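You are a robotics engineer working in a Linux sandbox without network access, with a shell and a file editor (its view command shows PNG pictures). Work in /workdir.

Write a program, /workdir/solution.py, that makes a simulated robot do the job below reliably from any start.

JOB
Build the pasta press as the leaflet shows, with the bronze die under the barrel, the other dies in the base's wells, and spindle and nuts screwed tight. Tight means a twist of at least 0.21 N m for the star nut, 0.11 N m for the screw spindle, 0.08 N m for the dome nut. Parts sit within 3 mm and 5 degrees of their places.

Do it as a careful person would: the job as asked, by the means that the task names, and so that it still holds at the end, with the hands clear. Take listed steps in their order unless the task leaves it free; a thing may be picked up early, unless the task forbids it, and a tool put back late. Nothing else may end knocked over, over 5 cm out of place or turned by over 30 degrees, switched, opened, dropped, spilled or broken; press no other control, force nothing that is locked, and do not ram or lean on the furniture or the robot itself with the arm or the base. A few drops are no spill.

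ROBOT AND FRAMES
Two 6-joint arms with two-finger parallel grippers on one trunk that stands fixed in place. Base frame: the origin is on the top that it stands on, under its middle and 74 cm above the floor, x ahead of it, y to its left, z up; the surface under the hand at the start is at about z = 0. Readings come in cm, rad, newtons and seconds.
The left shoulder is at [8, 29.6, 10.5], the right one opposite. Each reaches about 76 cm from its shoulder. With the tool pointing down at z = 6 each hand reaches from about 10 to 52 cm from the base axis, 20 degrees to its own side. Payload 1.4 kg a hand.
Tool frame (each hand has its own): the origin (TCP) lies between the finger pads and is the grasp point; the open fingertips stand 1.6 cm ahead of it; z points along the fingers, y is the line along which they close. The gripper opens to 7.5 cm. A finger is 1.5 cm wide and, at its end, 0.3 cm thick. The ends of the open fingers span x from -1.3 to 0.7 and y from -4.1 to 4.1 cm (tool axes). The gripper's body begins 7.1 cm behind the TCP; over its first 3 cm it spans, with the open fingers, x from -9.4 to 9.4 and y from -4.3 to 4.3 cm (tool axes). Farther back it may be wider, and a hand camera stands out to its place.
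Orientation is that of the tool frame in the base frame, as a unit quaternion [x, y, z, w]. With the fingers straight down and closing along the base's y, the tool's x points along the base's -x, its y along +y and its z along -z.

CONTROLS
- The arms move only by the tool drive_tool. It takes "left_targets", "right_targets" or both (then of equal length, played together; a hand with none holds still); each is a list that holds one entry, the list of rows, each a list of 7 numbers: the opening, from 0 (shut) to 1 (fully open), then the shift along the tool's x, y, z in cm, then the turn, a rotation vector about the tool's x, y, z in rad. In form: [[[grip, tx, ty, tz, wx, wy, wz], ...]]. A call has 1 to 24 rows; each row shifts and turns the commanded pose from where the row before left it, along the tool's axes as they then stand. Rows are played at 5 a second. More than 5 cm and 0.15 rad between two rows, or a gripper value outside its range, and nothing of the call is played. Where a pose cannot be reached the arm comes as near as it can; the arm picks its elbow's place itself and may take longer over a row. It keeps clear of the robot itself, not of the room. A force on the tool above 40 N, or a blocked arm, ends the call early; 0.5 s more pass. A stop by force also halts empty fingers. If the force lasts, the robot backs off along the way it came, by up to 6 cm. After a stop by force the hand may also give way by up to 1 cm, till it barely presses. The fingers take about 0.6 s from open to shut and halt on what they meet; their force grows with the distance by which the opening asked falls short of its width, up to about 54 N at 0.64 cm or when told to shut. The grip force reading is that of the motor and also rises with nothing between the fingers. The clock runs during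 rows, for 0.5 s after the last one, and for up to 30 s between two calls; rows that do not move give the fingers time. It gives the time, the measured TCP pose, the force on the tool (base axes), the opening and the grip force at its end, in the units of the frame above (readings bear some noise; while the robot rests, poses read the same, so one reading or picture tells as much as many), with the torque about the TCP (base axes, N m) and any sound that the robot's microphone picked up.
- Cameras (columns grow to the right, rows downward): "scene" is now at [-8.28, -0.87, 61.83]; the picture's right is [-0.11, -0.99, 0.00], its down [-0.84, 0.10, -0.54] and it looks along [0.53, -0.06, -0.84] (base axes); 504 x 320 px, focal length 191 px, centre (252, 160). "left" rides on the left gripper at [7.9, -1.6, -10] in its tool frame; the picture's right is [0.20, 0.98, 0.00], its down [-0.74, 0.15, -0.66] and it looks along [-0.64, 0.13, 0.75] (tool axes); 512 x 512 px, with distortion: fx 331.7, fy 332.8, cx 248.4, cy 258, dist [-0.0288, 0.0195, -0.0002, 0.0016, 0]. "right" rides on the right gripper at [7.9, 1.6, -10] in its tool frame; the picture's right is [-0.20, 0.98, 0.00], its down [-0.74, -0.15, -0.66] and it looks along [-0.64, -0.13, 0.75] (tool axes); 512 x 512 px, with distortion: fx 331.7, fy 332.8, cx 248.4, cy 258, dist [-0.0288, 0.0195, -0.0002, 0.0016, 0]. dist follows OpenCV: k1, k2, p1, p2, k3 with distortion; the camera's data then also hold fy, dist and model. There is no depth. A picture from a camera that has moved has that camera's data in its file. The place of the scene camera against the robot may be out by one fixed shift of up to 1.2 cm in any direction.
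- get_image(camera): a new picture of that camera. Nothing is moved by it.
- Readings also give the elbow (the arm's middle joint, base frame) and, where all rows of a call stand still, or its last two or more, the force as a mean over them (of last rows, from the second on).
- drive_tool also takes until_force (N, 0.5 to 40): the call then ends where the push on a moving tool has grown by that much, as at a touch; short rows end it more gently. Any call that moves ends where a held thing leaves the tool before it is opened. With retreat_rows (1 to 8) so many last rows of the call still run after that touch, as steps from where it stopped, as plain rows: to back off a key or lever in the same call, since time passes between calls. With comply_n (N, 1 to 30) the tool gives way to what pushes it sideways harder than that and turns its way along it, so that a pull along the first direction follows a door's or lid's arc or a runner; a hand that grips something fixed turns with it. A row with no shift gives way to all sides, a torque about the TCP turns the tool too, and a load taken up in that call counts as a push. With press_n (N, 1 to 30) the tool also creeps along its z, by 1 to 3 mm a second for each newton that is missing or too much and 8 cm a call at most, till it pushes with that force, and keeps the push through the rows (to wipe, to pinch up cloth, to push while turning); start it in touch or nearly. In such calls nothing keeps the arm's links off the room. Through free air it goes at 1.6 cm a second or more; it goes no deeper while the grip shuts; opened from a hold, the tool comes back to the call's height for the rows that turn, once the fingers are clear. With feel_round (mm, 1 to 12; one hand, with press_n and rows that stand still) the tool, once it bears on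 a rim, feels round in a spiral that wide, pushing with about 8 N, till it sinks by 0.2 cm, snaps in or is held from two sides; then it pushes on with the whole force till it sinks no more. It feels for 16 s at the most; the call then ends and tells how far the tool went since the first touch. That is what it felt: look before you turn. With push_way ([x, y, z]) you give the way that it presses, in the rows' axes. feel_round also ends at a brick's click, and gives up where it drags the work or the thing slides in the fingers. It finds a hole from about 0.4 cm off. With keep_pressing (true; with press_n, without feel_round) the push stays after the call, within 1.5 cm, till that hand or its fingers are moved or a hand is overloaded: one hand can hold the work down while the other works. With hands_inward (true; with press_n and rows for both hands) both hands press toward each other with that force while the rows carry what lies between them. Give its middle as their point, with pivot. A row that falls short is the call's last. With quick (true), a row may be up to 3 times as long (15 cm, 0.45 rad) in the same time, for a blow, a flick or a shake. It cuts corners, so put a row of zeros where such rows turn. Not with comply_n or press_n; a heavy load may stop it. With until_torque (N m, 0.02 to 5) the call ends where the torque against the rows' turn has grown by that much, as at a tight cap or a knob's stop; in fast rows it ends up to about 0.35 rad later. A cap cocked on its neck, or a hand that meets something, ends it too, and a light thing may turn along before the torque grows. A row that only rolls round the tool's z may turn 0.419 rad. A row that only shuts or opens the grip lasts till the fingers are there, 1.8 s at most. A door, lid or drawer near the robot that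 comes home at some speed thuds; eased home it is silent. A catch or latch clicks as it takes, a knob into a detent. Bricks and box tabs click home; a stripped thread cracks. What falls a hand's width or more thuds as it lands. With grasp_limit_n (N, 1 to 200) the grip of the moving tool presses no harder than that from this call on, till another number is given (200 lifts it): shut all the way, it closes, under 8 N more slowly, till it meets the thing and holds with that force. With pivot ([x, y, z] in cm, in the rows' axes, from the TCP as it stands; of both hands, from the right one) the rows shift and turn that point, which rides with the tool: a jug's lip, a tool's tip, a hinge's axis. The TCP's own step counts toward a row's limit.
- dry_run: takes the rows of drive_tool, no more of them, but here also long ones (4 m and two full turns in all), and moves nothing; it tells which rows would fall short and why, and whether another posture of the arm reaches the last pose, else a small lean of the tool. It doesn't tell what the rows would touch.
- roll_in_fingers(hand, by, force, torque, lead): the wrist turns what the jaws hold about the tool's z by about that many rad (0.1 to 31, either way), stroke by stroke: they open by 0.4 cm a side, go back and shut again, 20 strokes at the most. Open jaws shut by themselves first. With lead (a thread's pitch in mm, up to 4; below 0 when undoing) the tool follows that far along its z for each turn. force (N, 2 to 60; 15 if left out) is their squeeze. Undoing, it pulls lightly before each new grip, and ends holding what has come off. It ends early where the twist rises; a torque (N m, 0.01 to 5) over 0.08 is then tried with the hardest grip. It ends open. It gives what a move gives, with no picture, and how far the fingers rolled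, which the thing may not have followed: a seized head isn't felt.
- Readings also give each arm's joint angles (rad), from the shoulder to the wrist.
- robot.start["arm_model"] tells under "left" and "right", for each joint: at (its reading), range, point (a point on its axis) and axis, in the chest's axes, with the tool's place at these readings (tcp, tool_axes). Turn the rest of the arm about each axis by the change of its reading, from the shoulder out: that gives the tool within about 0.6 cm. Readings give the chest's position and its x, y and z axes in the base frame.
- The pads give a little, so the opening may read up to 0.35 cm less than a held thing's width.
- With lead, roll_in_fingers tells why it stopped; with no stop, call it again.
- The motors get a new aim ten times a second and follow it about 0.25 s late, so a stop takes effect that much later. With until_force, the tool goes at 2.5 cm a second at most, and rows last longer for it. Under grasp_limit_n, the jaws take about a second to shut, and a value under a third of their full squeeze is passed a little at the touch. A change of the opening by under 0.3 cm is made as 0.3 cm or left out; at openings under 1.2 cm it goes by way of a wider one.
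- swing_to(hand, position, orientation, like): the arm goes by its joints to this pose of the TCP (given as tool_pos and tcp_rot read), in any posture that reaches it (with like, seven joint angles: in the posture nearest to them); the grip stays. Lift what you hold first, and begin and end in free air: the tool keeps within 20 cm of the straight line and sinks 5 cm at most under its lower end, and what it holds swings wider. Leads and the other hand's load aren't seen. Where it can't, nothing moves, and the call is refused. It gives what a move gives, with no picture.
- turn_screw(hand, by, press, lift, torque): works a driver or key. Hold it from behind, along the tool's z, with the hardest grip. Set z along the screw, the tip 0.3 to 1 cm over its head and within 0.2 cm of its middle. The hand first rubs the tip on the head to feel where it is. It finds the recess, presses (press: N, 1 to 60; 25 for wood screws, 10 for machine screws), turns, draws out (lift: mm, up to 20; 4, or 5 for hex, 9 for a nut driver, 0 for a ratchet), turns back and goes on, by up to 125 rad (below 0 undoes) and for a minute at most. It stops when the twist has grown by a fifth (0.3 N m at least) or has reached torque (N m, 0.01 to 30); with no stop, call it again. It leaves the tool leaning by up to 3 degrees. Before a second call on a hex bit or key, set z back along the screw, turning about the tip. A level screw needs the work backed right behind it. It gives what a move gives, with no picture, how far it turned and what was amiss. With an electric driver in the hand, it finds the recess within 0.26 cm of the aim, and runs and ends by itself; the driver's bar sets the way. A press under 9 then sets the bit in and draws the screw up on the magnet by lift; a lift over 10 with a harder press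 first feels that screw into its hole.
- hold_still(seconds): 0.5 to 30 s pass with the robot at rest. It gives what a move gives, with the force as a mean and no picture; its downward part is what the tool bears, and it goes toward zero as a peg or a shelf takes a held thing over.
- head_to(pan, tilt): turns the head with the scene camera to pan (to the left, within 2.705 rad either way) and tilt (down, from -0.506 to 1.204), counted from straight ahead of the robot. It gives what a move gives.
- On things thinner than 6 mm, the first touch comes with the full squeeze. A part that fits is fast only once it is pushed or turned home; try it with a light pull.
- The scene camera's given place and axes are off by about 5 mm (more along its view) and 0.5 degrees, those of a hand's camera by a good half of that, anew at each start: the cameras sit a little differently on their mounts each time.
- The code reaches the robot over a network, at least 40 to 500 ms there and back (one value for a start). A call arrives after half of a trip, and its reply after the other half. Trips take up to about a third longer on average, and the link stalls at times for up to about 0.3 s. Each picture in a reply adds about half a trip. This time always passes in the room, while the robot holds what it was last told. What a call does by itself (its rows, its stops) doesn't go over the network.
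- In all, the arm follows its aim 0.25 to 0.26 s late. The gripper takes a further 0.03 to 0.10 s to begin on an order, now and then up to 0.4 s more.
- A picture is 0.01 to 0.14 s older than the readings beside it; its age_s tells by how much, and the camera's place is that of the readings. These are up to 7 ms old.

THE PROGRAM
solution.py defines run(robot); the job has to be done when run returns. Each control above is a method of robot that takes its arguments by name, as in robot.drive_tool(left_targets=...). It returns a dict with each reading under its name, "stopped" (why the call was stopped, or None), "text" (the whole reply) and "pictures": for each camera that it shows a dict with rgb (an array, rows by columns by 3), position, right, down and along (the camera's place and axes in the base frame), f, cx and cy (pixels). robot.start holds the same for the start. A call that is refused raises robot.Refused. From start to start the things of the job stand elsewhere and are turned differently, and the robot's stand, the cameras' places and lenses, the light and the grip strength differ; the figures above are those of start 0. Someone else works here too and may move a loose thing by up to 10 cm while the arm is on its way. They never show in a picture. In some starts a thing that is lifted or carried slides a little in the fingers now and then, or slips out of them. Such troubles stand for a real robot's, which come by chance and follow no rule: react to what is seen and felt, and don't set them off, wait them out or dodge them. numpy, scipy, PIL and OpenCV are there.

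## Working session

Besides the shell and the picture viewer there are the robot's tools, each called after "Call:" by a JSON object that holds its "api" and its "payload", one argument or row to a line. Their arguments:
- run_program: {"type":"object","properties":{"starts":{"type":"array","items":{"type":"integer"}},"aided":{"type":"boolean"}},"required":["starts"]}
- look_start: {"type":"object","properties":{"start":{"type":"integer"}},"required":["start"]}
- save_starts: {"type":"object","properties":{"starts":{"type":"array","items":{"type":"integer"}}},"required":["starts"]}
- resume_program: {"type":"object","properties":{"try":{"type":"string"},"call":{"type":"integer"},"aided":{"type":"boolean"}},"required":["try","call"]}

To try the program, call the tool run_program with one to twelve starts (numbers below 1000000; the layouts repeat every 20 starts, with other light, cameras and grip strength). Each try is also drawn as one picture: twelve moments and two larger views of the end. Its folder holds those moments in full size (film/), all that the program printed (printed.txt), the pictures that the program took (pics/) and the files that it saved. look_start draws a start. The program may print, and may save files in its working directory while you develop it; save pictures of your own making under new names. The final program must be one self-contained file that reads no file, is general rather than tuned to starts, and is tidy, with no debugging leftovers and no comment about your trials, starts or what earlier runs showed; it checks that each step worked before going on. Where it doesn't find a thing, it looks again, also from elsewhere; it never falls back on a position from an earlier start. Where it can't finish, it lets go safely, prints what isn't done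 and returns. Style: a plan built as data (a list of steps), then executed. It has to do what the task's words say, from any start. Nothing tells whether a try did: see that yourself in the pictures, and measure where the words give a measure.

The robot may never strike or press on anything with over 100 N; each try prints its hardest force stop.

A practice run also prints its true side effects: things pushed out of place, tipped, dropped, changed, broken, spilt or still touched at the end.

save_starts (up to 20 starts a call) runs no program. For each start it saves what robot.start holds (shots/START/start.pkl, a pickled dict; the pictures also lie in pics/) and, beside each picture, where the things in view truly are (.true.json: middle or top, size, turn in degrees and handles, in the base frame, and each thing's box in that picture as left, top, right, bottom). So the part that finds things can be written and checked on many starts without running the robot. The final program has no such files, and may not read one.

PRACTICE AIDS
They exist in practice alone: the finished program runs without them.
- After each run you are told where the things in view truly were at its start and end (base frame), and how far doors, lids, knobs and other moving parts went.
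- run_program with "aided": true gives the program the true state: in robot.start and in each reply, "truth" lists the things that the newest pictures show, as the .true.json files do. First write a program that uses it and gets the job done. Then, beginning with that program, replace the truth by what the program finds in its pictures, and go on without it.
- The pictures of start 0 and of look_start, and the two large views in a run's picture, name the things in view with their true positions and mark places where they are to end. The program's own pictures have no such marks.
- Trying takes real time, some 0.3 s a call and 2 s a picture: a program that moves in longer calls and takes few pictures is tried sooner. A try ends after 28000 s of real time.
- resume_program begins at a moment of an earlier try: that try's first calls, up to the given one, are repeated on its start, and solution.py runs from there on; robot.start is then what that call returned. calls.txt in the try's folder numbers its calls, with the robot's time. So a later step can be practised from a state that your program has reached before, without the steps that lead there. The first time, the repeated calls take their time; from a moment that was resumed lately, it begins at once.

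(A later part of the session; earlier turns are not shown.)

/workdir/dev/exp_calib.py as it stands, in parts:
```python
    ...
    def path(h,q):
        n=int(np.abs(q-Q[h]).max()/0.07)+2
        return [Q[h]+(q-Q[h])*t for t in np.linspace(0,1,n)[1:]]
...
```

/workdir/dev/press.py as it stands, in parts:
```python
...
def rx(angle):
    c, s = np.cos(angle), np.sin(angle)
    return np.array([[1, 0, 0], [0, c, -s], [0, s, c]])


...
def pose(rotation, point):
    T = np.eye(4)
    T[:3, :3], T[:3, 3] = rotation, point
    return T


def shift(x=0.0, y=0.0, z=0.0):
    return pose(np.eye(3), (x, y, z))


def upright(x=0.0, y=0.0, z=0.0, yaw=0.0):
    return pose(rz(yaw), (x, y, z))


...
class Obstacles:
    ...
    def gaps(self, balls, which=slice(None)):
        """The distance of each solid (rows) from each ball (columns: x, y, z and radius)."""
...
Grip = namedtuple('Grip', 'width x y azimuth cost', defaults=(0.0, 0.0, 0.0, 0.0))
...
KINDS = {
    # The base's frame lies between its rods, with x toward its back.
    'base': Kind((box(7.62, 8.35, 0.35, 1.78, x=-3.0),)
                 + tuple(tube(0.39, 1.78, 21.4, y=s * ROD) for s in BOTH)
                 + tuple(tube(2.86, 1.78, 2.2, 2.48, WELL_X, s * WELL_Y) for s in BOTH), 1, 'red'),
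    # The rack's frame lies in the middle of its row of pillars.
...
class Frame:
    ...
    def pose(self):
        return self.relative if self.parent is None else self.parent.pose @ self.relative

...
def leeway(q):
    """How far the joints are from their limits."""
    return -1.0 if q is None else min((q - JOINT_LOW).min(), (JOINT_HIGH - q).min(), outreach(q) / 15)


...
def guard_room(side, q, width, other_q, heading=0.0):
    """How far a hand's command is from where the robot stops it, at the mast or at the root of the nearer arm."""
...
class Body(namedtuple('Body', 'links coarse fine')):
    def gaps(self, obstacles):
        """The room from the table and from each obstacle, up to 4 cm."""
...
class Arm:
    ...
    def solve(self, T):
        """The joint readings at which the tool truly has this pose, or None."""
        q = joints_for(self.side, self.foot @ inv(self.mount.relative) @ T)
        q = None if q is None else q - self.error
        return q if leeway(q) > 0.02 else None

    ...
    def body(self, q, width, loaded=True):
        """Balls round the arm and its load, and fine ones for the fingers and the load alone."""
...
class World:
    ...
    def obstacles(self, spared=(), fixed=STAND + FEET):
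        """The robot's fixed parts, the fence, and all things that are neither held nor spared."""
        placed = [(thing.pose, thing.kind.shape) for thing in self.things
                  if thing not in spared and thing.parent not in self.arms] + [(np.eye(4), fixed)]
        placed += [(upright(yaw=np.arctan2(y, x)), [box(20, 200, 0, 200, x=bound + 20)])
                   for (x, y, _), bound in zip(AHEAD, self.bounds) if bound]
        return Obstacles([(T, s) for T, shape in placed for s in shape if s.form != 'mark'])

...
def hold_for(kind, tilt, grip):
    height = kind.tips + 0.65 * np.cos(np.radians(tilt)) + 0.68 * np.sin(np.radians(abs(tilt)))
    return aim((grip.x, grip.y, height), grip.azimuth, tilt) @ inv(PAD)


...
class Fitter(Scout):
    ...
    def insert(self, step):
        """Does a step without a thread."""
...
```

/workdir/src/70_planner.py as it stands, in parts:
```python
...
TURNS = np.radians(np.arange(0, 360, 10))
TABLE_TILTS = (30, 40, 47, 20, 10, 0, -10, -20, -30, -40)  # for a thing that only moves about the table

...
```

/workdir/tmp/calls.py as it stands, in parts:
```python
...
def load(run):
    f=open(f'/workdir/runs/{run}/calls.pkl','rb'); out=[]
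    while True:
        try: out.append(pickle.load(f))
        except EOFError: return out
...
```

```bash
cd /workdir; cat > tmp/why5.py <<'E'
import sys,pickle
sys.path.insert(0,'/workdir/dev')
import press
from press import *
np.set_printoptions(precision=2,suppress=True,linewidth=170)
job,tag=pickle.load(open('/workdir/runs/043_start%s/st/22.pkl'%614,'rb')) if 0 else pickle.load(open(sorted(__import__('glob').glob('/workdir/runs/043_start%s/st/*.pkl'%sys.argv[1]))[0],'rb'))
w=job.world; P=job.planner; kind=KINDS['star nut']; w.bounds[:]=0; arm=w.arms[0]
nut=min([t for t in w.things if t.name=='star nut'],key=lambda t:t.pose[0,3]); obst=w.obstacles(w.things)
rows=[]
for width in (4.5,4.1):
 for lean in (0,-10):
  for tilt in (-45,-40,-35,-30,-25,-20):
    for az in range(-60,90,10):
      for off in (0,.6,.95,1.15):
        tool=nut.pose@upright(yaw=np.radians(az))@shift(off)@pose(rx(np.radians(lean)),(0,0,1.3))@shift(z=-1.3-lean*.04)@hold_for(kind,tilt,Grip(2.9))
        rs=[]
        qs=[arm.solve(shift(z=h)@tool) for h in (0,5)]
        if any(q is None for q in qs): continue
        for q in qs:
            b=arm.body(q,width,False); rs.append([leeway(q),b.gaps(obst).min(),b.elbow_room,guard_room(arm.side,q,width,arm.partner.rest,np.sign(qs[0]-qs[1]))])
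        r=np.array(rs); rows.append((min(r[:,1].min()+.2,r[:,3].min()+.3,r[:,2].min()+.1,(r[:,0].min()-.06)*20),lean,tilt,az,off,r,width))
rows.sort(key=lambda r:-r[0])
for width in (4.5,4.1):
 for lean in (0,-10):
  for off in (0,.6,.95,1.15):
    for r in [r for r in rows if r[1]==lean and r[4]==off and r[6]==width][:5 if lean==0 and width==4.5 else 2]: print(f'{r[0]:.2f} w{width} lean {r[1]} tilt {r[2]} az {r[3]} off {r[4]}',r[5][0],r[5][1])
E
time OMP_NUM_THREADS=1 python3 tmp/why5.py 634
```

```text
-0.67 w4.5 lean 0 tilt -40 az 70 off 0 [ 0.38  0.31  0.41 -0.39] [ 0.13  0.89  0.22 -0.97]
-0.72 w4.5 lean 0 tilt -45 az 70 off 0 [ 0.36 -0.67  0.31 -0.81] [ 0.12  0.89  0.29 -1.02]
-0.74 w4.5 lean 0 tilt -35 az 80 off 0 [ 0.38  0.42  0.39 -0.61] [ 0.13  1.08  0.41 -1.04]
-0.77 w4.5 lean 0 tilt -40 az 80 off 0 [ 0.36  0.31  0.3  -1.07] [ 0.12  1.08  0.44 -0.95]
-0.79 w4.5 lean 0 tilt -30 az 80 off 0 [ 0.39  0.42  0.5  -0.6 ] [ 0.15  1.09  0.33 -1.09]
-0.64 w4.5 lean 0 tilt -40 az 70 off 0.6 [ 0.37  0.31  0.4  -0.53] [ 0.13  1.25  0.33 -0.94]
-0.72 w4.5 lean 0 tilt -45 az 70 off 0.6 [ 0.35 -0.67  0.31 -1.  ] [ 0.11  1.25  0.4  -1.02]
-0.74 w4.5 lean 0 tilt -35 az 80 off 0.6 [ 0.37  0.42  0.38 -0.81] [ 0.13  1.49  0.64 -1.04]
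-0.75 w4.5 lean 0 tilt -35 az 70 off 0.6 [ 0.39  0.42  0.54 -0.28] [ 0.14  1.25  0.26 -1.05]
-0.79 w4.5 lean 0 tilt -30 az 80 off 0.6 [ 0.39  0.42  0.48 -0.35] [ 0.15  1.51  0.48 -1.09]
-0.64 w4.5 lean 0 tilt -40 az 70 off 0.95 [ 0.37  0.31  0.39 -0.64] [ 0.12  1.44  0.4  -0.94]
-0.71 w4.5 lean 0 tilt -35 az 80 off 0.95 [ 0.37  0.42  0.39 -0.93] [ 0.13  1.78  0.65 -1.01]
-0.75 w4.5 lean 0 tilt -35 az 70 off 0.95 [ 0.38  0.42  0.5  -0.27] [ 0.14  1.44  0.33 -1.05]
-0.77 w4.5 lean 0 tilt -30 az 70 off 0.95 [ 0.4   0.42  0.9  -0.62] [ 0.15  1.3   0.26 -1.07]
-0.79 w4.5 lean 0 tilt -30 az 80 off 0.95 [ 0.39  0.42  0.47 -0.48] [ 0.15  1.79  0.7  -1.09]
-0.64 w4.5 lean 0 tilt -40 az 70 off 1.15 [ 0.36  0.31  0.39 -0.71] [ 0.12  1.57  0.45 -0.94]
-0.71 w4.5 lean 0 tilt -35 az 80 off 1.15 [ 0.37  0.42  0.39 -0.98] [ 0.13  1.95  0.66 -1.01]
-0.73 w4.5 lean 0 tilt -45 az 60 off 1.15 [ 0.37 -0.67  0.34 -0.6 ] [ 0.12  1.3   0.22 -1.03]
-0.75 w4.5 lean 0 tilt -35 az 70 off 1.15 [ 0.38  0.42  0.49 -0.23] [ 0.14  1.58  0.38 -1.05]
-0.79 w4.5 lean 0 tilt -30 az 80 off 1.15 [ 0.39  0.42  0.47 -0.55] [ 0.15  1.97  0.86 -1.09]
-0.70 w4.5 lean -10 tilt -40 az 80 off 0 [ 0.3  -0.08  2.01  0.18] [ 0.07  1.21  0.35 -1.  ]
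-0.71 w4.5 lean -10 tilt -25 az 80 off 0 [ 0.35  0.38  1.29 -1.01] [ 0.11  1.17  0.3  -1.01]
-0.70 w4.5 lean -10 tilt -40 az 80 off 0.6 [ 0.29 -0.08  2.04  0.67] [ 0.07  1.59  0.43 -1.  ]
-0.70 w4.5 lean -10 tilt -25 az 80 off 0.6 [ 0.34  0.38  1.73 -0.67] [ 0.11  1.57  0.38 -1.  ]
-0.59 w4.5 lean -10 tilt -40 az 80 off 0.95 [ 0.29 -0.08  2.07  0.8 ] [ 0.06  1.86  0.49 -0.89]
-0.70 w4.5 lean -10 tilt -25 az 80 off 0.95 [ 0.34  0.38  1.99 -0.4 ] [ 0.11  1.86  0.44 -1.  ]
-0.58 w4.5 lean -10 tilt -35 az 80 off 1.15 [0.31 0.38 2.24 0.44] [ 0.08  2.    0.52 -0.88]
-0.59 w4.5 lean -10 tilt -40 az 80 off 1.15 [ 0.28 -0.08  2.09  0.89] [ 0.06  2.01  0.57 -0.89]
-0.63 w4.1 lean 0 tilt -40 az 70 off 0 [ 0.38  0.31  0.41 -0.32] [ 0.13  1.03  0.22 -0.93]
-0.73 w4.1 lean 0 tilt -45 az 70 off 0 [ 0.36 -0.67  0.31 -0.81] [ 0.12  1.02  0.29 -1.03]
-0.63 w4.1 lean 0 tilt -40 az 70 off 0.6 [ 0.37  0.31  0.4  -0.53] [ 0.13  1.44  0.33 -0.93]
-0.73 w4.1 lean 0 tilt -45 az 70 off 0.6 [ 0.35 -0.67  0.31 -1.  ] [ 0.11  1.44  0.4  -1.03]
-0.63 w4.1 lean 0 tilt -40 az 70 off 0.95 [ 0.37  0.31  0.39 -0.64] [ 0.12  1.61  0.4  -0.93]
-0.70 w4.1 lean 0 tilt -35 az 80 off 0.95 [ 0.37  0.43  0.39 -0.93] [ 0.13  1.9   0.65 -1.  ]
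-0.63 w4.1 lean 0 tilt -40 az 70 off 1.15 [ 0.36  0.31  0.39 -0.71] [ 0.12  1.73  0.45 -0.93]
-0.67 w4.1 lean 0 tilt -40 az 60 off 1.15 [ 0.38  0.31  0.46 -0.19] [ 0.13  1.24  0.15 -0.97]
-0.69 w4.1 lean -10 tilt -35 az 80 off 0 [ 0.32  0.42  2.16 -0.06] [ 0.08  1.36  0.33 -0.99]
-0.72 w4.1 lean -10 tilt -20 az 80 off 0 [ 0.36  0.43  0.86 -1.02] [ 0.12  1.34  0.27 -1.01]
-0.64 w4.1 lean -10 tilt -40 az 80 off 0.6 [ 0.29 -0.04  2.04  0.75] [ 0.07  1.73  0.43 -0.94]
-0.69 w4.1 lean -10 tilt -35 az 80 off 0.6 [0.31 0.42 2.23 0.38] [ 0.08  1.71  0.42 -0.99]
-0.59 w4.1 lean -10 tilt -35 az 80 off 0.95 [0.31 0.42 2.23 0.45] [ 0.08  1.97  0.47 -0.89]
-0.64 w4.1 lean -10 tilt -40 az 80 off 0.95 [ 0.29 -0.04  2.07  0.88] [ 0.06  1.98  0.49 -0.94]
-0.56 w4.1 lean -10 tilt -35 az 80 off 1.15 [0.31 0.42 2.24 0.53] [ 0.08  2.13  0.52 -0.86]
-0.57 w4.1 lean -10 tilt -40 az 80 off 1.15 [ 0.28 -0.04  2.09  0.89] [ 0.06  2.14  0.57 -0.87]
real	0m2.606s
user	0m2.561s
sys	0m0.036s
```

```bash
cd /workdir; sed -i 's/tool=nut.pose@upright(yaw=np.radians(az))/tool=upright(*nut.pose[:2,3],0,yaw_of(nut.pose)%(np.pi\/3))@upright(yaw=np.radians(az))/; s/range(-60,90,10)/range(-80,150,10)/' tmp/why5.py; time OMP_NUM_THREADS=1 python3 tmp/why5.py 634
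```

```text
0.12 w4.5 lean 0 tilt -35 az 50 off 0 [ 0.3   0.42  0.5  -0.18] [0.08 0.59 0.77 0.05]
0.06 w4.5 lean 0 tilt -35 az 40 off 0 [ 0.29  0.42  0.32 -0.24] [0.08 0.72 0.41 0.1 ]
-0.04 w4.5 lean 0 tilt -35 az 30 off 0 [ 0.29  0.42  0.18 -0.34] [ 0.08  0.92  0.26 -0.  ]
-0.08 w4.5 lean 0 tilt -40 az 10 off 0 [ 0.27  0.31  0.17 -0.14] [ 0.06  1.53  0.2  -0.02]
-0.12 w4.5 lean 0 tilt -40 az 0 off 0 [ 0.28  0.31  0.12 -0.42] [ 0.06  1.92  0.17 -0.22]
0.38 w4.5 lean 0 tilt -35 az 50 off 0.6 [0.29 0.42 0.82 0.18] [0.08 0.9  1.03 0.34]
0.30 w4.5 lean 0 tilt -35 az 40 off 0.6 [0.29 0.42 0.45 0.21] [0.08 1.11 0.54 0.47]
0.28 w4.5 lean 0 tilt -35 az 30 off 0.6 [0.29 0.42 0.32 0.11] [0.07 1.39 0.38 0.35]
0.25 w4.5 lean 0 tilt -35 az 20 off 0.6 [ 0.29  0.42  0.21 -0.05] [0.08 1.72 0.27 0.21]
0.04 w4.5 lean 0 tilt -35 az 10 off 0.6 [ 0.3   0.42  0.14 -0.26] [0.08 2.1  0.21 0.05]
0.33 w4.5 lean 0 tilt -35 az 50 off 0.95 [0.29 0.42 1.02 0.36] [0.08 1.08 1.2  0.51]
0.29 w4.5 lean 0 tilt -35 az 10 off 0.95 [ 0.29  0.42  0.22 -0.01] [0.08 2.43 0.28 0.25]
0.28 w4.5 lean 0 tilt -35 az 20 off 0.95 [0.29 0.42 0.29 0.21] [0.07 2.03 0.34 0.42]
0.26 w4.5 lean 0 tilt -35 az 40 off 0.95 [0.28 0.42 0.58 0.46] [0.07 1.34 0.73 0.67]
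0.24 w4.5 lean 0 tilt -35 az 30 off 0.95 [0.28 0.42 0.4  0.36] [0.07 1.66 0.44 0.56]
0.37 w4.5 lean 0 tilt -30 az 50 off 1.15 [0.33 0.42 0.76 0.07] [0.11 1.19 1.09 0.58]
0.36 w4.5 lean 0 tilt -35 az 10 off 1.15 [0.29 0.42 0.26 0.14] [0.08 2.62 0.32 0.36]
0.32 w4.5 lean 0 tilt -30 az 40 off 1.15 [0.32 0.42 0.42 0.02] [0.1  1.48 0.57 0.48]
0.31 w4.5 lean 0 tilt -35 az 50 off 1.15 [0.29 0.42 1.13 0.46] [0.08 1.18 1.29 0.61]
0.26 w4.5 lean 0 tilt -35 az 20 off 1.15 [0.28 0.42 0.34 0.35] [0.07 2.2  0.38 0.53]
-0.13 w4.5 lean -10 tilt -35 az 30 off 0 [ 0.27  0.38  0.11 -0.35] [ 0.05  0.9   0.21 -0.  ]
-0.14 w4.5 lean -10 tilt -35 az 0 off 0 [ 0.27  0.38  0.42 -0.28] [ 0.05  1.92  0.6  -0.19]
0.13 w4.5 lean -10 tilt -30 az -10 off 0.6 [ 0.3   0.38  0.79 -0.07] [ 0.08  2.49  1.23 -0.17]
-0.02 w4.5 lean -10 tilt -35 az 50 off 0.6 [ 0.28  0.38  0.23 -0.32] [0.07 0.87 0.34 0.17]
0.25 w4.5 lean -10 tilt -30 az -10 off 0.95 [0.3  0.38 0.89 0.07] [ 0.08  2.8   1.31 -0.05]
0.18 w4.5 lean -10 tilt -30 az 10 off 0.95 [ 0.29  0.38  0.33 -0.12] [0.07 2.44 0.46 0.36]
0.36 w4.5 lean -10 tilt -30 az -10 off 1.15 [0.3  0.38 0.96 0.15] [0.08 2.98 1.36 0.1 ]
0.30 w4.5 lean -10 tilt -30 az 20 off 1.15 [0.29 0.38 0.27 0.  ] [0.08 2.21 0.38 0.43]
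0.12 w4.1 lean 0 tilt -35 az 50 off 0 [ 0.3   0.42  0.5  -0.18] [0.08 0.77 0.77 0.22]
0.06 w4.1 lean 0 tilt -35 az 40 off 0 [ 0.29  0.42  0.32 -0.24] [0.08 0.88 0.41 0.12]
0.38 w4.1 lean 0 tilt -35 az 50 off 0.6 [0.29 0.42 0.82 0.25] [0.08 1.08 1.03 0.52]
0.30 w4.1 lean 0 tilt -35 az 40 off 0.6 [0.29 0.42 0.45 0.21] [0.08 1.27 0.54 0.47]
0.33 w4.1 lean 0 tilt -35 az 50 off 0.95 [0.29 0.42 1.02 0.5 ] [0.08 1.26 1.2  0.68]
0.29 w4.1 lean 0 tilt -35 az 10 off 0.95 [ 0.29  0.42  0.22 -0.01] [0.08 2.51 0.28 0.25]
0.37 w4.1 lean 0 tilt -30 az 50 off 1.15 [0.33 0.42 0.76 0.07] [0.11 1.37 1.09 0.58]
0.36 w4.1 lean 0 tilt -35 az 10 off 1.15 [0.29 0.42 0.26 0.14] [0.08 2.7  0.32 0.36]
-0.13 w4.1 lean -10 tilt -35 az 30 off 0 [ 0.27  0.42  0.11 -0.35] [ 0.05  1.03  0.21 -0.  ]
-0.13 w4.1 lean -10 tilt -35 az -10 off 0 [ 0.28  0.42  0.74 -0.07] [ 0.06  2.08  1.1  -0.43]
0.18 w4.1 lean -10 tilt -30 az -10 off 0.6 [ 0.3   0.42  0.79 -0.07] [ 0.08  2.6   1.23 -0.12]
0.10 w4.1 lean -10 tilt -35 az 50 off 0.6 [ 0.28  0.42  0.23 -0.2 ] [0.07 1.04 0.34 0.17]
0.33 w4.1 lean -10 tilt -30 az -10 off 0.95 [0.3  0.42 0.89 0.07] [0.08 2.9  1.31 0.03]
0.18 w4.1 lean -10 tilt -30 az 10 off 0.95 [ 0.29  0.42  0.33 -0.12] [0.07 2.51 0.46 0.36]
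0.36 w4.1 lean -10 tilt -30 az -10 off 1.15 [0.3  0.42 0.96 0.15] [0.08 3.08 1.36 0.19]
0.30 w4.1 lean -10 tilt -30 az 20 off 1.15 [0.29 0.42 0.27 0.  ] [0.08 2.31 0.38 0.43]
real	0m6.181s
user	0m6.098s
sys	0m0.072s
```

```bash
cd /workdir; sed -i 's/-10, -20, -30, -40)  # for a thing/-10, -20, -30, -35, -40)  # for a thing/' src/70_planner.py; grep -n TABLE_TILTS src/70_planner.py; python3 build.py; time OMP_NUM_THREADS=1 python3 tmp/feas4.py 12.8 36.25 9.5 | tail -13; cat dev/oracle.py; python3 build.py exp_foot
```

```text
16:TABLE_TILTS = (30, 40, 47, 20, 10, 0, -10, -20, -30, -35, -40)  # for a thing that only moves about the table
107:        tilts, grips = (TABLE_TILTS, kind.grips + kind.spare) if place[2, 3] < 0.5 else (kind.tilts, kind.grips)
402 [13.07 35.7 ] [18.85 -3.01  5.43 -1.67 30.77 -4.6 ] 5.4 t-40 w2.9 o0.6 g1.02 e0.8 0.9s
406 [14.6  36.48] [ -8.18  -9.23   5.71  57.54 -40.8   27.1 ] 4.5 t-40 w3.25 o0.0 g0.21 e0.8 0.8s
411 [13.58 36.15] [  3.36  -0.25  -2.67  35.84 -20.98  35.81] 5.7 t-40 w2.9 o0.6 g0.85 e0.8 0.8s
412 [12.73 35.87] [  6.48   0.44  -3.19 -21.98  18.71 -84.28] 6.1 t-35 w2.9 o0.6 g0.84 e0.8 0.7s
503 [11.57 36.24] [  6.69   2.71 -14.34 -38.43   9.09 -42.59] 12.1 t-35 w2.9 o1.0 g0.11 e0.4 0.6s
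523 [11.5  36.38] [ 15.25   6.25 -15.39 -34.34  10.86 -32.47] 12.0 t-35 w2.9 o1.0 g0.16 e0.4 0.6s
528 [13.31 36.16] [ 6.62 -1.04 -7.69  5.38 35.77 -6.3 ] 5.5 t-40 w2.9 o0.6 g0.79 e0.7 0.9s
543 [12.8  36.11] [  5.98   1.54 -12.74 -34.7    9.96 -41.37] 7.5 t-35 w2.9 o0.9 g0.35 e0.5 0.7s
548 [13.35 35.87] [ 14.2    7.72 -10.85   2.85  35.48  -4.62] 5.5 t-40 w2.9 o0.6 g0.75 e0.7 0.9s
604 [14.92 36.52] [ -9.01   6.54  -0.23  55.58 -60.14   1.83] 5.4 t-40 w2.9 o0.6 g0.93 e0.8 0.9s
614 [13.36 35.89] [ 11.55   6.51  -8.3  -25.75  30.28   4.82] 6.6 t-35 w2.9 o0.6 g0.31 e0.8 0.8s
634 [12.82 36.  ] [ 24.54   6.82 -10.91 -26.4   35.32  10.67] 7.0 t-35 w2.9 o0.9 g0.40 e0.6 0.7s
654 [12.7  36.33] [ 16.71   1.71  -8.66 -27.54  37.53   7.63] 7.0 t-35 w2.9 o0.6 g0.21 e0.8 0.8s
"""kinematic stand-in with perfect vision: runs the whole logic offline. usage: oracle.py "[layouts]" [events] """
import sys,pickle,copy,time,traceback; sys.path.insert(0,'/workdir/dev')
import press
from press import *
np.set_printoptions(precision=2,suppress=True,linewidth=170)
class Obj:
    def __init__(s,name,T): s.name,s.T,s.kind,s.thread,s.home=name,T,KINDS[name],None,T
class Oracle:
    class Refused(Exception): pass
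    def __init__(s,n,events={}):
        s.start=pickle.load(open(f'/workdir/shots/{n}/start.pkl','rb')); s.t=0; s.n=0; s.pics=0; s.events=dict(events); s.slow=0
        s.objs=[Obj(k,T) for k,T in pickle.load(open(f'/workdir/dev/layouts/full{n}.pkl','rb'))]
        s.objs+=[Obj(k,s.the('rack').T@shift(*p)) for k,*p in RACK]
        s.T={h:pose(Rotation.from_quat(s.start[h+'_tcp_rot']).as_matrix(),s.start[h+'_tool_pos']) for h in SIDES}; s.w={h:7.5 for h in SIDES}
        s.q={h:joints_for(SIDES[h],s.T[h]) for h in SIDES}; s.held={h:None for h in SIDES}; s.tq={h:0 for h in SIDES}
        s.wall=upright(yaw=np.radians(40))@shift(80) if n in(0,11) else shift(90); s.hits={}; s.travelling=False; s.k=-1; s.gaze=None
    def the(s,name): return next(o for o in s.objs if o.name==name)
    def arm(s,h): return s.job.world.arms[h=='right']
    def seat(s): st=PLAN[s.k]; return s.the(st.onto).T@shift(*st.seat)
    def reply(s,stopped=None):
        r={'stopped':stopped,'t':s.t}; s.n+=1; s.t+=.3
        for h in SIDES:
            T=chain(SIDES[h],s.q[h])[0]
            r[h+'_tcp_rot']=Rotation.from_matrix(T[:3,:3]).as_quat(); r[h+'_tool_pos']=T[:3,3]; r[h+'_grip_width']=s.w[h]
            r[h+'_force']=[0,0,0]; r[h+'_wrist_torque']=[0,0,.1+s.tq[h]]
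        return r
    def drop(s,h,aside=0):
        o=s.held[h][0]; s.held[h]=None; s.tq[h]=0; st=PLAN[s.k]; M=inv(s.seat())@o.T
        if o.thread is not None: return
        if norm(M[:2,3])<.5 and M[2,3]<st.entry+.2: o.T=s.seat()@upright(z=st.short*(st.pitch>0),yaw=yaw_of(M))
        elif o.home[2,3]>.3 and norm((o.T-o.home)[:2,3])<1 and not aside: o.T=o.home
        else:
            ob=Obstacles([(p.T,x) for p in s.objs if p is not o for x in p.kind.shape if x.form!='mark']+[(np.eye(4),x) for x in STAND]); p=o.T[:2,3]; rng=np.random.default_rng(0); r=0
            while ob.gaps(np.array([[*p,.5,o.kind.radius]])).min()<(2 if aside else 0): r+=.2; p=o.T[:2,3]+rng.normal(0,r,2)
            o.T=upright(*p,0,yaw_of(o.T))
    def step(s,h,width):
        arm=s.arm(h); q=joints_for(SIDES[h],s.T[h]); lag,droop=friction(SIDES[h],q); q=q+droop; s.q[h]=np.clip(s.q[h],q-lag,q+lag)
        T=arm.chain(s.q[h])[0]
        if s.held[h] and width>s.held[h][2]: s.drop(h)
        if not s.held[h] and width==0:
            pad=(T@PAD)[:3,3]
            for o in s.objs:
                l=apply(inv(o.T),pad)
                if o.kind.grips and abs(l[2]-(hold_for(o.kind,40,o.kind.grips[0])@PAD)[2,3])<.6 and (g:=[g for g in o.kind.grips+o.kind.spare for k in BOTH if norm(l[:2]-np.array(g[1:3])*k)<.7]) and s.w[h]>g[0].width-.2: s.held[h]=[o,inv(T)@o.T,g[0].width]; break
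        s.w[h]=width
        if s.held[h]:
            o,rel,wd=s.held[h]; s.w[h]=wd-.05; st=PLAN[s.k]; M=inv(s.seat())@T@rel; z=M[2,3]
            if o.thread is not None:
                o.thread+=np.angle(np.exp(1j*(yaw_of(T@rel)-yaw_of(o.T))))*st.pitch/2/np.pi; z=max(o.thread,0); s.tq[h]=max(-o.thread,0)/st.pitch*2*np.pi*1.7; o.tq=max(getattr(o,'tq',0),s.tq[h]); s.slow+=.2
            elif norm(M[:2,3])<.5 and z<st.short*(st.pitch>0):
                z=st.short*(st.pitch>0); o.thread=z if st.pitch else None
            if z!=M[2,3]:
                T=shift(z=z-M[2,3])@T; q=arm.solve(T); s.q[h]=s.q[h] if q is None else q
            o.T=T@rel
        if s.travelling:
            o=s.held[h] and s.held[h][0]; placed=[(p.name,p.T,x) for p in s.objs if p is not o for x in p.kind.shape if x.form!='mark']+[('wall',s.wall,box(20,200,0,200))]
            g=arm.body(s.q[h],s.w[h]).gaps(Obstacles([p[1:] for p in placed])); k=np.argmin(g)
            if g[k]<-.15: key=(s.k,h,placed[k-1][0] if k else 'table'); s.hits[key]=min(s.hits.get(key,0),round(float(g[k]),1))
    def drive_tool(s,**k):
        for h in SIDES:
            rows=k.get(h+'_targets',[[]])[0]; assert len(rows)<=24; t0=s.tq[h]; f=3 if k.get('quick') else 1
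            for row in rows:
                assert norm(np.array(row[1:4]))<=5*f and norm(np.array(row[4:]))<=.15*f and 0<=row[0]<=1
                s.T[h]=s.T[h]@pose(Rotation.from_rotvec(row[4:]).as_matrix(),row[1:4]); s.t+=.2; s.step(h,row[0]*7.5); stop=None
                if s.tq[h]-t0>k.get('until_torque',9): stop='torque'
                ev=s.events.get(s.k)
                if s.held[h] and ev and ev[0]=='drop':
                    s.events[s.k]=('drop',ev[1]-1)
                    if ev[1]<=0: s.drop(h,1); s.w[h]=0; del s.events[s.k]; stop='the held thing left the tool'
                if stop: s.T[h]=chain(SIDES[h],s.q[h])[0]; s.t+=.5; return s.reply(stop)
        s.t+=.5; return s.reply()
    def swing_to(s,hand,position,orientation,like):
        s.T[hand]=pose(Rotation.from_quat(orientation).as_matrix(),position); s.t+=1; return s.reply()
    def head_to(s,pan,tilt): s.gaze=(pan,tilt); return s.reply()
    def get_image(s,camera):
        p=dict(s.start['pictures'][camera]); T=camera_pose(p); s.pics+=1; s.n+=1; s.t+=.3
        if camera=='scene': p0,t0=s.start['head pan, tilt']; T=pose(rz(s.gaze[0])@ry(s.gaze[1]-t0)@rz(-p0)@T[:3,:3],T[:3,3])
        else: T=chain(SIDES[camera],s.q[camera])[0]@s.arm(camera).lens
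        p['right'],p['down'],p['along'],p['position']=T[:3].T
        return {'pictures':{camera:p}}
O=[None]
def observe(w,views,thing,suspect=False):
    if all(len(Match(view,thing.kind.lines or thing.kind.shape,thing.pose,np.zeros((6,1)),thing.middle,w.cover(view.eye,[thing])).edges(np.zeros(1))[0])<(12 if view.camera is w.head else 20) for view in views): return None
    o=min((o for o in O[0].objs if o.name==thing.name),key=lambda o:norm((o.T-thing.pose)[:3,3]))
    if norm((o.T-thing.pose)[:3,3])>1.5: return .1
    T=o.T if thing.kind.fold else o.T@upright(yaw=yaw_of(inv(o.T)@thing.pose))
    thing.relative=T if thing.parent is None else inv(thing.parent.pose)@T
    return .85
def options(w,view,thing,cells):
    for o in O[0].objs:
        if o.name==thing.name and o.T[2,3]<.2 and norm(cells-o.T[:3,3]).min()<1.5: yield .9,o.name,o.T
View._map_edges=lambda s:None; World.observe=World.examine=observe; World.options=options; World.trial=lambda *a:Trial(None,None,NO_FIT)
_travel=World.travel; _rise=Arm.rise; _init=Job.__init__; _do=Job.do; _hover=Fitter.hover
def watched(f):
    def g(*a,**k):
        O[0].travelling=True
        try: return f(*a,**k)
        finally: O[0].travelling=False
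    return g
World.travel=watched(_travel); Arm.rise=watched(_rise)
def init(j,robot): _init(j,robot); robot.job=j
def do(j,step): O[0].k+=1; return _do(j,step)
def hover(j,thing,grasp):
    s=O[0]; ev=s.events.get(s.k)
    if ev and ev[0]=='move':
        del s.events[s.k]; name=ev[1] or thing.root.name; o=min((o for o in s.objs if o.name==name),key=lambda o:norm((o.T-thing.pose)[:3,3])); rng=np.random.default_rng(s.k)
        group=[p for p in s.objs if p is o or p.T[2,3]>.5 and name in('rack','base') and norm((p.T-o.T)[:2,3])<11]
        ob=Obstacles([(p.T,x) for p in s.objs if p not in group for x in p.kind.shape if x.form!='mark']+[(np.eye(4),x) for x in STAND])
        for _ in range(200):
            d=shift(*(rz(rng.uniform(0,7))[:,0]*rng.uniform(4,10)))
            if ob.gaps(np.insert(apply(d@o.T,o.kind.skin),3,0,1)).min()>2.5: break
        else: d=np.eye(4)
        for p in group: p.T=d@p.T; p.home=d@p.home
    return _hover(j,thing,grasp)
Job.__init__=init; Job.do=do; Fitter.hover=hover
if __name__=='__main__':
  for n in eval(sys.argv[1]):
    s=O[0]=Oracle(n,eval(sys.argv[2]) if len(sys.argv)>2 else {}); f=open(f'/workdir/tmp/w/oracle{n}.txt','w'); notes=[]; t0=time.process_time()
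    def log(*a):
        print(s.n,f'{s.t:.0f} cpu {time.process_time()-t0:.0f}',*a,file=f,flush=True)
        if a[0] in('TROUBLE','no watcher'): notes.append(f'{s.k}: {a[-1]}')
        if a[0]=='grasp' and (a[4] or a[2]>4): notes.append(f'{s.k}: {"staged" if a[4] else ""} {a[2]:.1f}')
        if a[0]=='stroke': notes.append(f'{a[1][0]}{a[3]:.0f}')
        if a[0]=='search': notes.append('s')
    press.log=log; press.print=lambda *a:notes.append(' '.join(map(str,a))[:70]) if 'Stopped' in a[0] or 'clear' in a[0] else None
    try: run(s)
    except Exception: notes.append(traceback.format_exc()[-700:])
    print(n,f'sim {s.t:.0f} (gripped {s.slow:.0f}) calls {s.n} pics {s.pics} cpu {time.process_time()-t0:.0f}',notes,s.hits,[round(o.tq,2) for o in s.objs if hasattr(o,'tq')],flush=True)
real	0m10.439s
user	0m10.368s
sys	0m0.067s
```

Call:
{"api": "run_program", "payload": {
  "starts": [605,607,615,616,618,674],
  "aided": true
}}

```text
start 605: the program ran to its end; ended at 106 s after 36 calls; force stops 0; side effects: pp nut is still touched; picture: runs/044_start605/film.png
truly, at the start (base frame, cm): press base middle [26.2, 7.6, 10.8], turned -90.0 degrees; short pillar middle [51.6, 25.2, 3.6], turned -92.0 degrees; long pillar middle [51.8, 30.7, 5.6], turned -92.0 degrees; brass washer middle [45.6, 30.8, 1.8], turned -92.0 degrees; short pillar middle [51.3, 14.2, 3.6], turned -92.0 degrees; long pillar middle [51.5, 19.7, 5.6], turned -92.0 degrees; brass washer middle [45.4, 25.3, 1.8], turned -92.0 degrees; die plate middle [19.6, -11.6, 0.7], turned -85.0 degrees; crosshead bar middle [30.3, 28.0, 1.1], turned -68.0 degrees; bronze die middle [34.2, -5.7, 0.7], turned -82.0 degrees; white die middle [34.8, -13.1, 0.7], turned -90.0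 degrees; steel die middle [39.2, 42.2, 0.7], turned -64.0 degrees; brass barrel middle [34.8, -20.2, 3.1], turned -83.0 degrees; nylon piston middle [14.8, -25.9, 2.5], turned -97.0 degrees; hand wheel middle [32.4, -34.5, 1.2], turned -89.0 degrees; star nut middle [21.2, 35.4, 1.0], turned -61.0 degrees
truly, at the end (base frame, cm): press base middle [26.2, 7.6, 10.8], turned -90.0 degrees; short pillar middle [51.6, 25.2, 3.6], turned -92.0 degrees; long pillar middle [51.8, 30.7, 5.6], turned -92.0 degrees; brass washer middle [45.6, 30.8, 1.8], turned -92.0 degrees; short pillar middle [51.3, 14.2, 3.6], turned -92.0 degrees; long pillar middle [51.5, 19.7, 5.6], turned -92.0 degrees; brass washer middle [45.4, 25.3, 1.8], turned -92.0 degrees; die plate middle [19.6, -11.6, 0.7], turned -85.0 degrees; crosshead bar middle [30.3, 28.0, 1.1], turned -68.0 degrees; bronze die middle [34.2, -5.7, 0.7], turned -82.0 degrees; white die middle [34.8, -13.1, 0.7], turned -90.0 degrees; steel die middle [39.2, 42.2, 0.7], turned -64.0 degrees; brass barrel middle [34.8, -20.2, 3.1], turned -83.0 degrees; nylon piston middle [14.8, -25.9, 2.5], turned -97.0 degrees; hand wheel middle [32.4, -34.5, 1.2], turned -89.0 degrees; star nut middle [22.4, 41.9, 24.3], turned 30.0 degrees
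held left 2.77
real 160 cpu 23

start 607: the program ran to its end; ended at 129 s after 39 calls; force stops 0; side effects: pp dome is still touched; picture: runs/044_start607/film.png
truly, at the start (base frame, cm): press base middle [29.5, 14.4, 10.8], turned -75.0 degrees; short pillar middle [42.0, 39.5, 3.6], turned -116.0 degrees; long pillar middle [44.4, 44.5, 5.6], turned -116.0 degrees; brass washer middle [38.8, 47.2, 1.8], turned -116.0 degrees; short pillar middle [37.1, 29.6, 3.6], turned -116.0 degrees; long pillar middle [39.5, 34.6, 5.6], turned -116.0 degrees; brass washer middle [36.4, 42.3, 1.8], turned -116.0 degrees; die plate middle [17.9, -5.5, 0.7], turned -86.0 degrees; crosshead bar middle [22.6, 34.5, 1.1], turned -97.0 degrees; bronze die middle [47.7, 12.9, 0.7], turned -83.0 degrees; white die middle [30.9, -2.1, 0.7], turned -102.0 degrees; brass barrel middle [34.7, -16.6, 3.1], turned -81.0 degrees; nylon piston middle [20.3, -17.7, 2.5], turned -82.0 degrees; hand wheel middle [31.9, -31.7, 1.2], turned -81.0 degrees; star nut middle [15.5, 44.8, 1.0], turned -115.0 degrees; star nut middle [26.6, 54.5, 1.0], turned -98.0 degrees
truly, at the end (base frame, cm): press base middle [29.5, 14.4, 10.8], turned -75.0 degrees; short pillar middle [42.0, 39.5, 3.6], turned -116.0 degrees; long pillar middle [44.4, 44.5, 5.6], turned -116.0 degrees; brass washer middle [38.8, 47.2, 1.8], turned -116.0 degrees; short pillar middle [37.1, 29.6, 3.6], turned -116.0 degrees; long pillar middle [39.5, 34.6, 5.6], turned -116.0 degrees; brass washer middle [36.4, 42.3, 1.8], turned -116.0 degrees; die plate middle [17.9, -5.5, 0.7], turned -86.0 degrees; crosshead bar middle [22.6, 34.5, 1.1], turned -97.0 degrees; bronze die middle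 [47.7, 12.9, 0.7], turned -83.0 degrees; white die middle [30.9, -2.1, 0.7], turned -102.0 degrees; steel die middle [36.3, 57.1, 0.7], turned -109.0 degrees; brass barrel middle [34.7, -16.6, 3.1], turned -81.0 degrees; nylon piston middle [20.3, -17.7, 2.5], turned -82.0 degrees; hand wheel middle [31.9, -31.7, 1.2], turned -81.0 degrees; star nut middle [15.5, 44.8, 1.0], turned -115.0 degrees
held left 2.46
real 181 cpu 28

start 615: the program ran to its end; ended at 109 s after 37 calls; force stops 0; side effects: pp nut is still touched; picture: runs/044_start615/film.png
truly, at the start (base frame, cm): press base middle [31.9, 9.0, 10.8], turned -100.0 degrees; short pillar middle [41.1, 36.9, 3.6], turned -78.0 degrees; long pillar middle [39.9, 42.2, 5.6], turned -78.0 degrees; brass washer middle [33.9, 40.9, 1.8], turned -78.0 degrees; short pillar middle [43.4, 26.1, 3.6], turned -78.0 degrees; long pillar middle [42.2, 31.5, 5.6], turned -78.0 degrees; brass washer middle [35.0, 35.6, 1.8], turned -78.0 degrees; die plate middle [15.0, -10.9, 0.7], turned -90.0 degrees; crosshead bar middle [17.5, 17.8, 1.1], turned -104.0 degrees; bronze die middle [36.0, -6.0, 0.7], turned -102.0 degrees; white die middle [28.8, -11.0, 0.7], turned -99.0 degrees; brass barrel middle [36.8, -21.1, 3.1], turned -111.0 degrees; nylon piston middle [21.0, -23.8, 2.5], turned -61.0 degrees; hand wheel middle [37.2, -33.6, 1.2], turned -104.0 degrees; star nut middle [27.0, 38.2, 1.0], turned -65.0 degrees; screw spindle middle [36.4, 27.5, 6.8], turned -78.0 degrees
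truly, at the end (base frame, cm): press base middle [31.9, 9.0, 10.8], turned -100.0 degrees; short pillar middle [41.1, 36.9, 3.6], turned -78.0 degrees; long pillar middle [39.9, 42.2, 5.6], turned -78.0 degrees; brass washer middle [33.9, 40.9, 1.8], turned -78.0 degrees; short pillar middle [43.4, 26.1, 3.6], turned -78.0 degrees; long pillar middle [42.2, 31.5, 5.6], turned -78.0 degrees; brass washer middle [35.0, 35.6, 1.8], turned -78.0 degrees; die plate middle [15.0, -10.9, 0.7], turned -90.0 degrees; crosshead bar middle [17.5, 17.8, 1.1], turned -104.0 degrees; bronze die middle [36.0, -6.0, 0.7], turned -102.0 degrees; white die middle [28.8, -11.0, 0.7], turned -99.0 degrees; steel die middle [29.6, 52.9, 0.7], turned -99.0 degrees; brass barrel middle [36.8, -21.1, 3.1], turned -111.0 degrees; nylon piston middle [21.0, -23.8, 2.5], turned -61.0 degrees; hand wheel middle [37.2, -33.6, 1.2], turned -104.0 degrees; star nut middle [21.8, 42.8, 25.6], turned -152.0 degrees
held left 2.77
real 161 cpu 23

start 616: the program ran to its end; ended at 144 s after 54 calls; force stops 0; side effects: pp dome is still touched; picture: runs/044_start616/film.png
truly, at the start (base frame, cm): press base middle [33.6, 8.8, 10.8], turned -96.0 degrees; short pillar middle [41.3, 35.7, 3.6], turned -80.0 degrees; long pillar middle [40.3, 41.2, 5.6], turned -80.0 degrees; brass washer middle [34.2, 40.1, 1.8], turned -80.0 degrees; short pillar middle [43.1, 24.9, 3.6], turned -80.0 degrees; long pillar middle [42.2, 30.3, 5.6], turned -80.0 degrees; brass washer middle [35.2, 34.7, 1.8], turned -80.0 degrees; die plate middle [17.0, -10.5, 0.7], turned -109.0 degrees; crosshead bar middle [16.7, 19.2, 1.1], turned -83.0 degrees; bronze die middle [33.4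, -6.0, 0.7], turned -78.0 degrees; white die middle [41.2, -10.0, 0.7], turned -62.0 degrees; brass barrel middle [38.1, -22.3, 3.1], turned -114.0 degrees; nylon piston middle [23.4, -24.6, 2.5], turned -109.0 degrees; hand wheel middle [34.2, -33.5, 1.2], turned -113.0 degrees; star nut middle [24.6, 33.3, 1.0], turned -113.0 degrees; screw spindle middle [36.3, 26.6, 6.8], turned -80.0 degrees
truly, at the end (base frame, cm): press base middle [33.6, 8.8, 10.8], turned -96.0 degrees; short pillar middle [41.3, 35.7, 3.6], turned -80.0 degrees; long pillar middle [40.3, 41.2, 5.6], turned -80.0 degrees; brass washer middle [34.2, 40.1, 1.8], turned -80.0 degrees; short pillar middle [43.1, 24.9, 3.6], turned -80.0 degrees; long pillar middle [42.2, 30.3, 5.6], turned -80.0 degrees; brass washer middle [35.2, 34.7, 1.8], turned -80.0 degrees; die plate middle [17.0, -10.5, 0.7], turned -109.0 degrees; crosshead bar middle [16.7, 19.2, 1.1], turned -83.0 degrees; bronze die middle [33.4, -6.0, 0.7], turned -78.0 degrees; white die middle [41.2, -10.0, 0.7], turned -62.0 degrees; steel die middle [33.6, 51.1, 0.7], turned -110.0 degrees; brass barrel middle [38.1, -22.3, 3.1], turned -114.0 degrees; nylon piston middle [23.4, -24.6, 2.5], turned -109.0 degrees; hand wheel middle [34.2, -33.5, 1.2], turned -113.0 degrees; star nut middle [24.6, 33.3, 1.0], turned -113.0 degrees
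held left 2.46
real 201 cpu 27

start 618: the program ran to its end; ended at 111 s after 36 calls; force stops 0; side effects: pp nut is still touched; picture: runs/044_start618/film.png
truly, at the start (base frame, cm): press base middle [29.1, 10.5, 10.8], turned -82.0 degrees; short pillar middle [46.4, 35.9, 3.6], turned -97.0 degrees; long pillar middle [47.1, 41.3, 5.6], turned -97.0 degrees; brass washer middle [40.9, 42.0, 1.8], turned -97.0 degrees; short pillar middle [45.2, 24.9, 3.6], turned -97.0 degrees; long pillar middle [45.8, 30.4, 5.6], turned -97.0 degrees; brass washer middle [40.3, 36.6, 1.8], turned -97.0 degrees; die plate middle [20.3, -9.2, 0.7], turned -83.0 degrees; crosshead bar middle [29.7, 29.7, 1.1], turned -70.0 degrees; bronze die middle [36.2, -4.9, 0.7], turned -85.0 degrees; white die middle [33.0, -13.5, 0.7], turned -115.0 degrees; steel die middle [41.0, 49.9, 0.7], turned -121.0 degrees; brass barrel middle [39.4, -22.2, 3.1], turned -86.0 degrees; nylon piston middle [15.0, -24.4, 2.5], turned -94.0 degrees; hand wheel middle [35.1, -33.7, 1.2], turned -87.0 degrees; star nut middle [31.5, 42.4, 1.0], turned -100.0 degrees
truly, at the end (base frame, cm): press base middle [29.1, 10.5, 10.8], turned -82.0 degrees; short pillar middle [46.4, 35.9, 3.6], turned -97.0 degrees; long pillar middle [47.1, 41.3, 5.6], turned -97.0 degrees; brass washer middle [40.9, 42.0, 1.8], turned -97.0 degrees; short pillar middle [45.2, 24.9, 3.6], turned -97.0 degrees; long pillar middle [45.8, 30.4, 5.6], turned -97.0 degrees; die plate middle [20.3, -9.2, 0.7], turned -83.0 degrees; crosshead bar middle [29.7, 29.7, 1.1], turned -70.0 degrees; bronze die middle [36.2, -4.9, 0.7], turned -85.0 degrees; white die middle [33.0, -13.5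, 0.7], turned -115.0 degrees; steel die middle [41.0, 49.9, 0.7], turned -121.0 degrees; brass barrel middle [39.4, -22.2, 3.1], turned -86.0 degrees; nylon piston middle [15.0, -24.4, 2.5], turned -94.0 degrees; hand wheel middle [35.1, -33.7, 1.2], turned -87.0 degrees; star nut middle [31.5, 42.4, 1.0], turned -100.0 degrees; star nut middle [21.6, 42.7, 25.2], turned 150.0 degrees
held left 2.77
real 152 cpu 23

start 674: the program ran to its end; ended at 229 s after 65 calls; force stops 0; side effects: pp nut is still touched; picture: runs/044_start674/film.png
truly, at the start (base frame, cm): press base middle [29.8, 10.0, 10.8], turned -89.0 degrees; short pillar middle [42.7, 36.5, 3.6], turned -59.0 degrees; long pillar middle [39.9, 41.2, 5.6], turned -59.0 degrees; brass washer middle [34.6, 38.0, 1.8], turned -59.0 degrees; short pillar middle [48.4, 27.1, 3.6], turned -59.0 degrees; long pillar middle [45.5, 31.8, 5.6], turned -59.0 degrees; brass washer middle [37.4, 33.3, 1.8], turned -59.0 degrees; die plate middle [17.7, -9.9, 0.7], turned -69.0 degrees; crosshead bar middle [16.6, 24.3, 1.1], turned -95.0 degrees; bronze die middle [34.4, -5.1, 0.7], turned -71.0 degrees; white die middle [37.8, -12.6, 0.7], turned -77.0 degrees; brass barrel middle [35.4, -20.2, 3.1], turned -86.0 degrees; nylon piston middle [23.5, -25.2, 2.5], turned -79.0 degrees; hand wheel middle [37.5, -32.7, 1.2], turned -99.0 degrees; screw spindle middle [41.3, 26.1, 6.8], turned -59.0 degrees; dome nut middle [25.2, -34.4, 1.0], turned -89.0 degrees
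truly, at the end (base frame, cm): press base middle [29.8, 10.0, 10.8], turned -89.0 degrees; short pillar middle [42.7, 36.5, 3.6], turned -59.0 degrees; long pillar middle [39.9, 41.2, 5.6], turned -59.0 degrees; brass washer middle [34.6, 38.0, 1.8], turned -59.0 degrees; short pillar middle [48.4, 27.1, 3.6], turned -59.0 degrees; long pillar middle [45.5, 31.8, 5.6], turned -59.0 degrees; brass washer middle [37.4, 33.3, 1.8], turned -59.0 degrees; die plate middle [17.7, -9.9, 0.7], turned -69.0 degrees; crosshead bar middle [16.6, 24.3, 1.1], turned -95.0 degrees; bronze die middle [34.4, -5.1, 0.7], turned -71.0 degrees; white die middle [37.8, -12.6, 0.7], turned -77.0 degrees; steel die middle [29.6, 50.5, 0.7], turned -100.0 degrees; brass barrel middle [35.4, -20.2, 3.1], turned -86.0 degrees; nylon piston middle [23.5, -25.2, 2.5], turned -79.0 degrees; hand wheel middle [37.5, -32.7, 1.2], turned -99.0 degrees; star nut middle [21.8, 43.1, 25.2], turned 91.0 degrees
held left 2.77
real 330 cpu 73
```

```bash
cd /workdir; cp tmp/solution_v37.py solution.py; for s in 605 607 615 616 618 674; do echo == $s; grep -v "approach\|option\|sight\|slack\|found\|travel\|look" runs/044_start$s/log.txt | cut -c1-200; done; python3 build.py; python3 - <<'E'
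import sys,pickle,glob
sys.path.insert(0,'/workdir/dev')
import press
from press import *
np.set_printoptions(precision=1,suppress=True,linewidth=170)
for d in ['043_start604']+['044_start%d'%s for s in (605,607,615,616,618)]:
    job=pickle.load(open(sorted(glob.glob(f'/workdir/runs/{d}/st/*.pkl'))[0],'rb'))[0]
    print(d,[t.name for t in job.world.missing],[(t.name,t.pose[:2,3]) for t in job.world.loose if 'nut' in t.name or 'steel' in t.name or 'piston' in t.name])
E
```

```text
== 605
  24   83.5 SAVED 0 real 129 cpu 22
  24   83.5 NUT star nut [20.62 35.48 -0.  ]
  24   83.5 grasp left 1.44 35 False
  33   98.4 gripped 2.77 off [0.7 0.6 0.0 mm -0.1 0.0 -0.1 deg]
== 607
  25   87.9 search ['star nut'] [12. 44.  0.]
  27   93.6 SAVED 0 real 139 cpu 26
  27   93.6 NUT dome nut [ 22.18 -27.37  -0.  ]
  27   93.6 grasp left 1.24 45 False
  36  117.2 gripped 2.46 off [-0.6 -0.7 0.5 mm 0.1 -0.3 0.1 deg]
== 615
  25   86.3 SAVED 0 real 129 cpu 22
  25   86.3 NUT star nut [21.1  43.11  0.01]
  25   86.3 grasp left 1.25 35 False
  34  101.3 gripped 2.77 off [0.0 0.2 0.3 mm -0.1 0.0 0.1 deg]
== 616
  26   85.8 SAVED 0 real 123 cpu 22
  26   85.8 NUT dome nut [ 16.78 -34.45   0.01]
  26   85.8 grasp right 1.00 -10 True
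  33   97.2 gripped 2.43 off [-1.7 0.2 0.1 mm -0.2 -0.1 -0.1 deg]
  41  112.7 grasp left 1.52 45 False
  51  135.2 gripped 2.46 off [-0.8 -1.2 -0.3 mm 0.1 -0.2 0.0 deg]
== 618
  26   90.3 SAVED 0 real 125 cpu 22
  26   90.3 NUT star nut [18.2  41.95 -0.  ]
  26   90.3 grasp left 1.32 35 False
  34  104.3 gripped 2.77 off [-0.5 -1.1 0.3 mm 0.1 -0.1 -0.1 deg]
== 674
  27   97.7 search ['star nut'] [10. 52.  0.]
  30  103.9 search ['star nut'] [ 2. 44.  0.]
  33  113.9 SAVED 0 real 160 cpu 27
  33  113.9 NUT star nut [12.06 36.41 -0.  ]
  33  113.9 grasp left 10.52 -30 True
  36  144.1 grasp left 12.42 -35 True
  45  182.1 gripped 2.82 off [1.6 -1.8 -0.5 mm 0.6 0.1 0.2 deg]
  53  198.5 grasp left 1.49 35 False
  62  219.9 gripped 2.77 off [0.8 -0.2 -0.4 mm -0.1 0.1 -0.0 deg]
043_start604 [] [('piston', array([ 18.2, -24.8])), ('steel die', array([30.3, 50.1])), ('star nut', array([23.8, 50.9])), ('star nut', array([15.7, 42.4])), ('dome nut', array([ 24.6, -25.4]))]
044_start605 [] [('piston', array([ 14.6, -25.8])), ('steel die', array([38.6, 42.4])), ('star nut', array([19.1, 52.3])), ('star nut', array([20.6, 35.5])), ('dome nut', array([ 24.5, -31.8]))]
044_start607 [] [('piston', array([ 21.1, -17.8])), ('steel die', array([37.4, 57.1])), ('star nut', array([27.6, 54.5])), ('star nut', array([16.5, 44.8])), ('dome nut', array([ 22.2, -27.4]))]
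044_start615 [] [('piston', array([ 20.4, -24.2])), ('steel die', array([29.6, 52.5])), ('star nut', array([26.9, 37.8])), ('star nut', array([21.1, 43.1])), ('dome nut', array([ 28.1, -20.3]))]
044_start616 [] [('piston', array([ 23. , -24.5])), ('steel die', array([32.8, 51.3])), ('star nut', array([16.2, 41.9])), ('star nut', array([23.9, 33.5])), ('dome nut', array([ 16.8, -34.5]))]
044_start618 [] [('piston', array([ 15.2, -24.6])), ('steel die', array([41.4, 49.7])), ('star nut', array([18.2, 41.9])), ('star nut', array([31.8, 42.3])), ('dome nut', array([ 23.7, -23.9]))]
```

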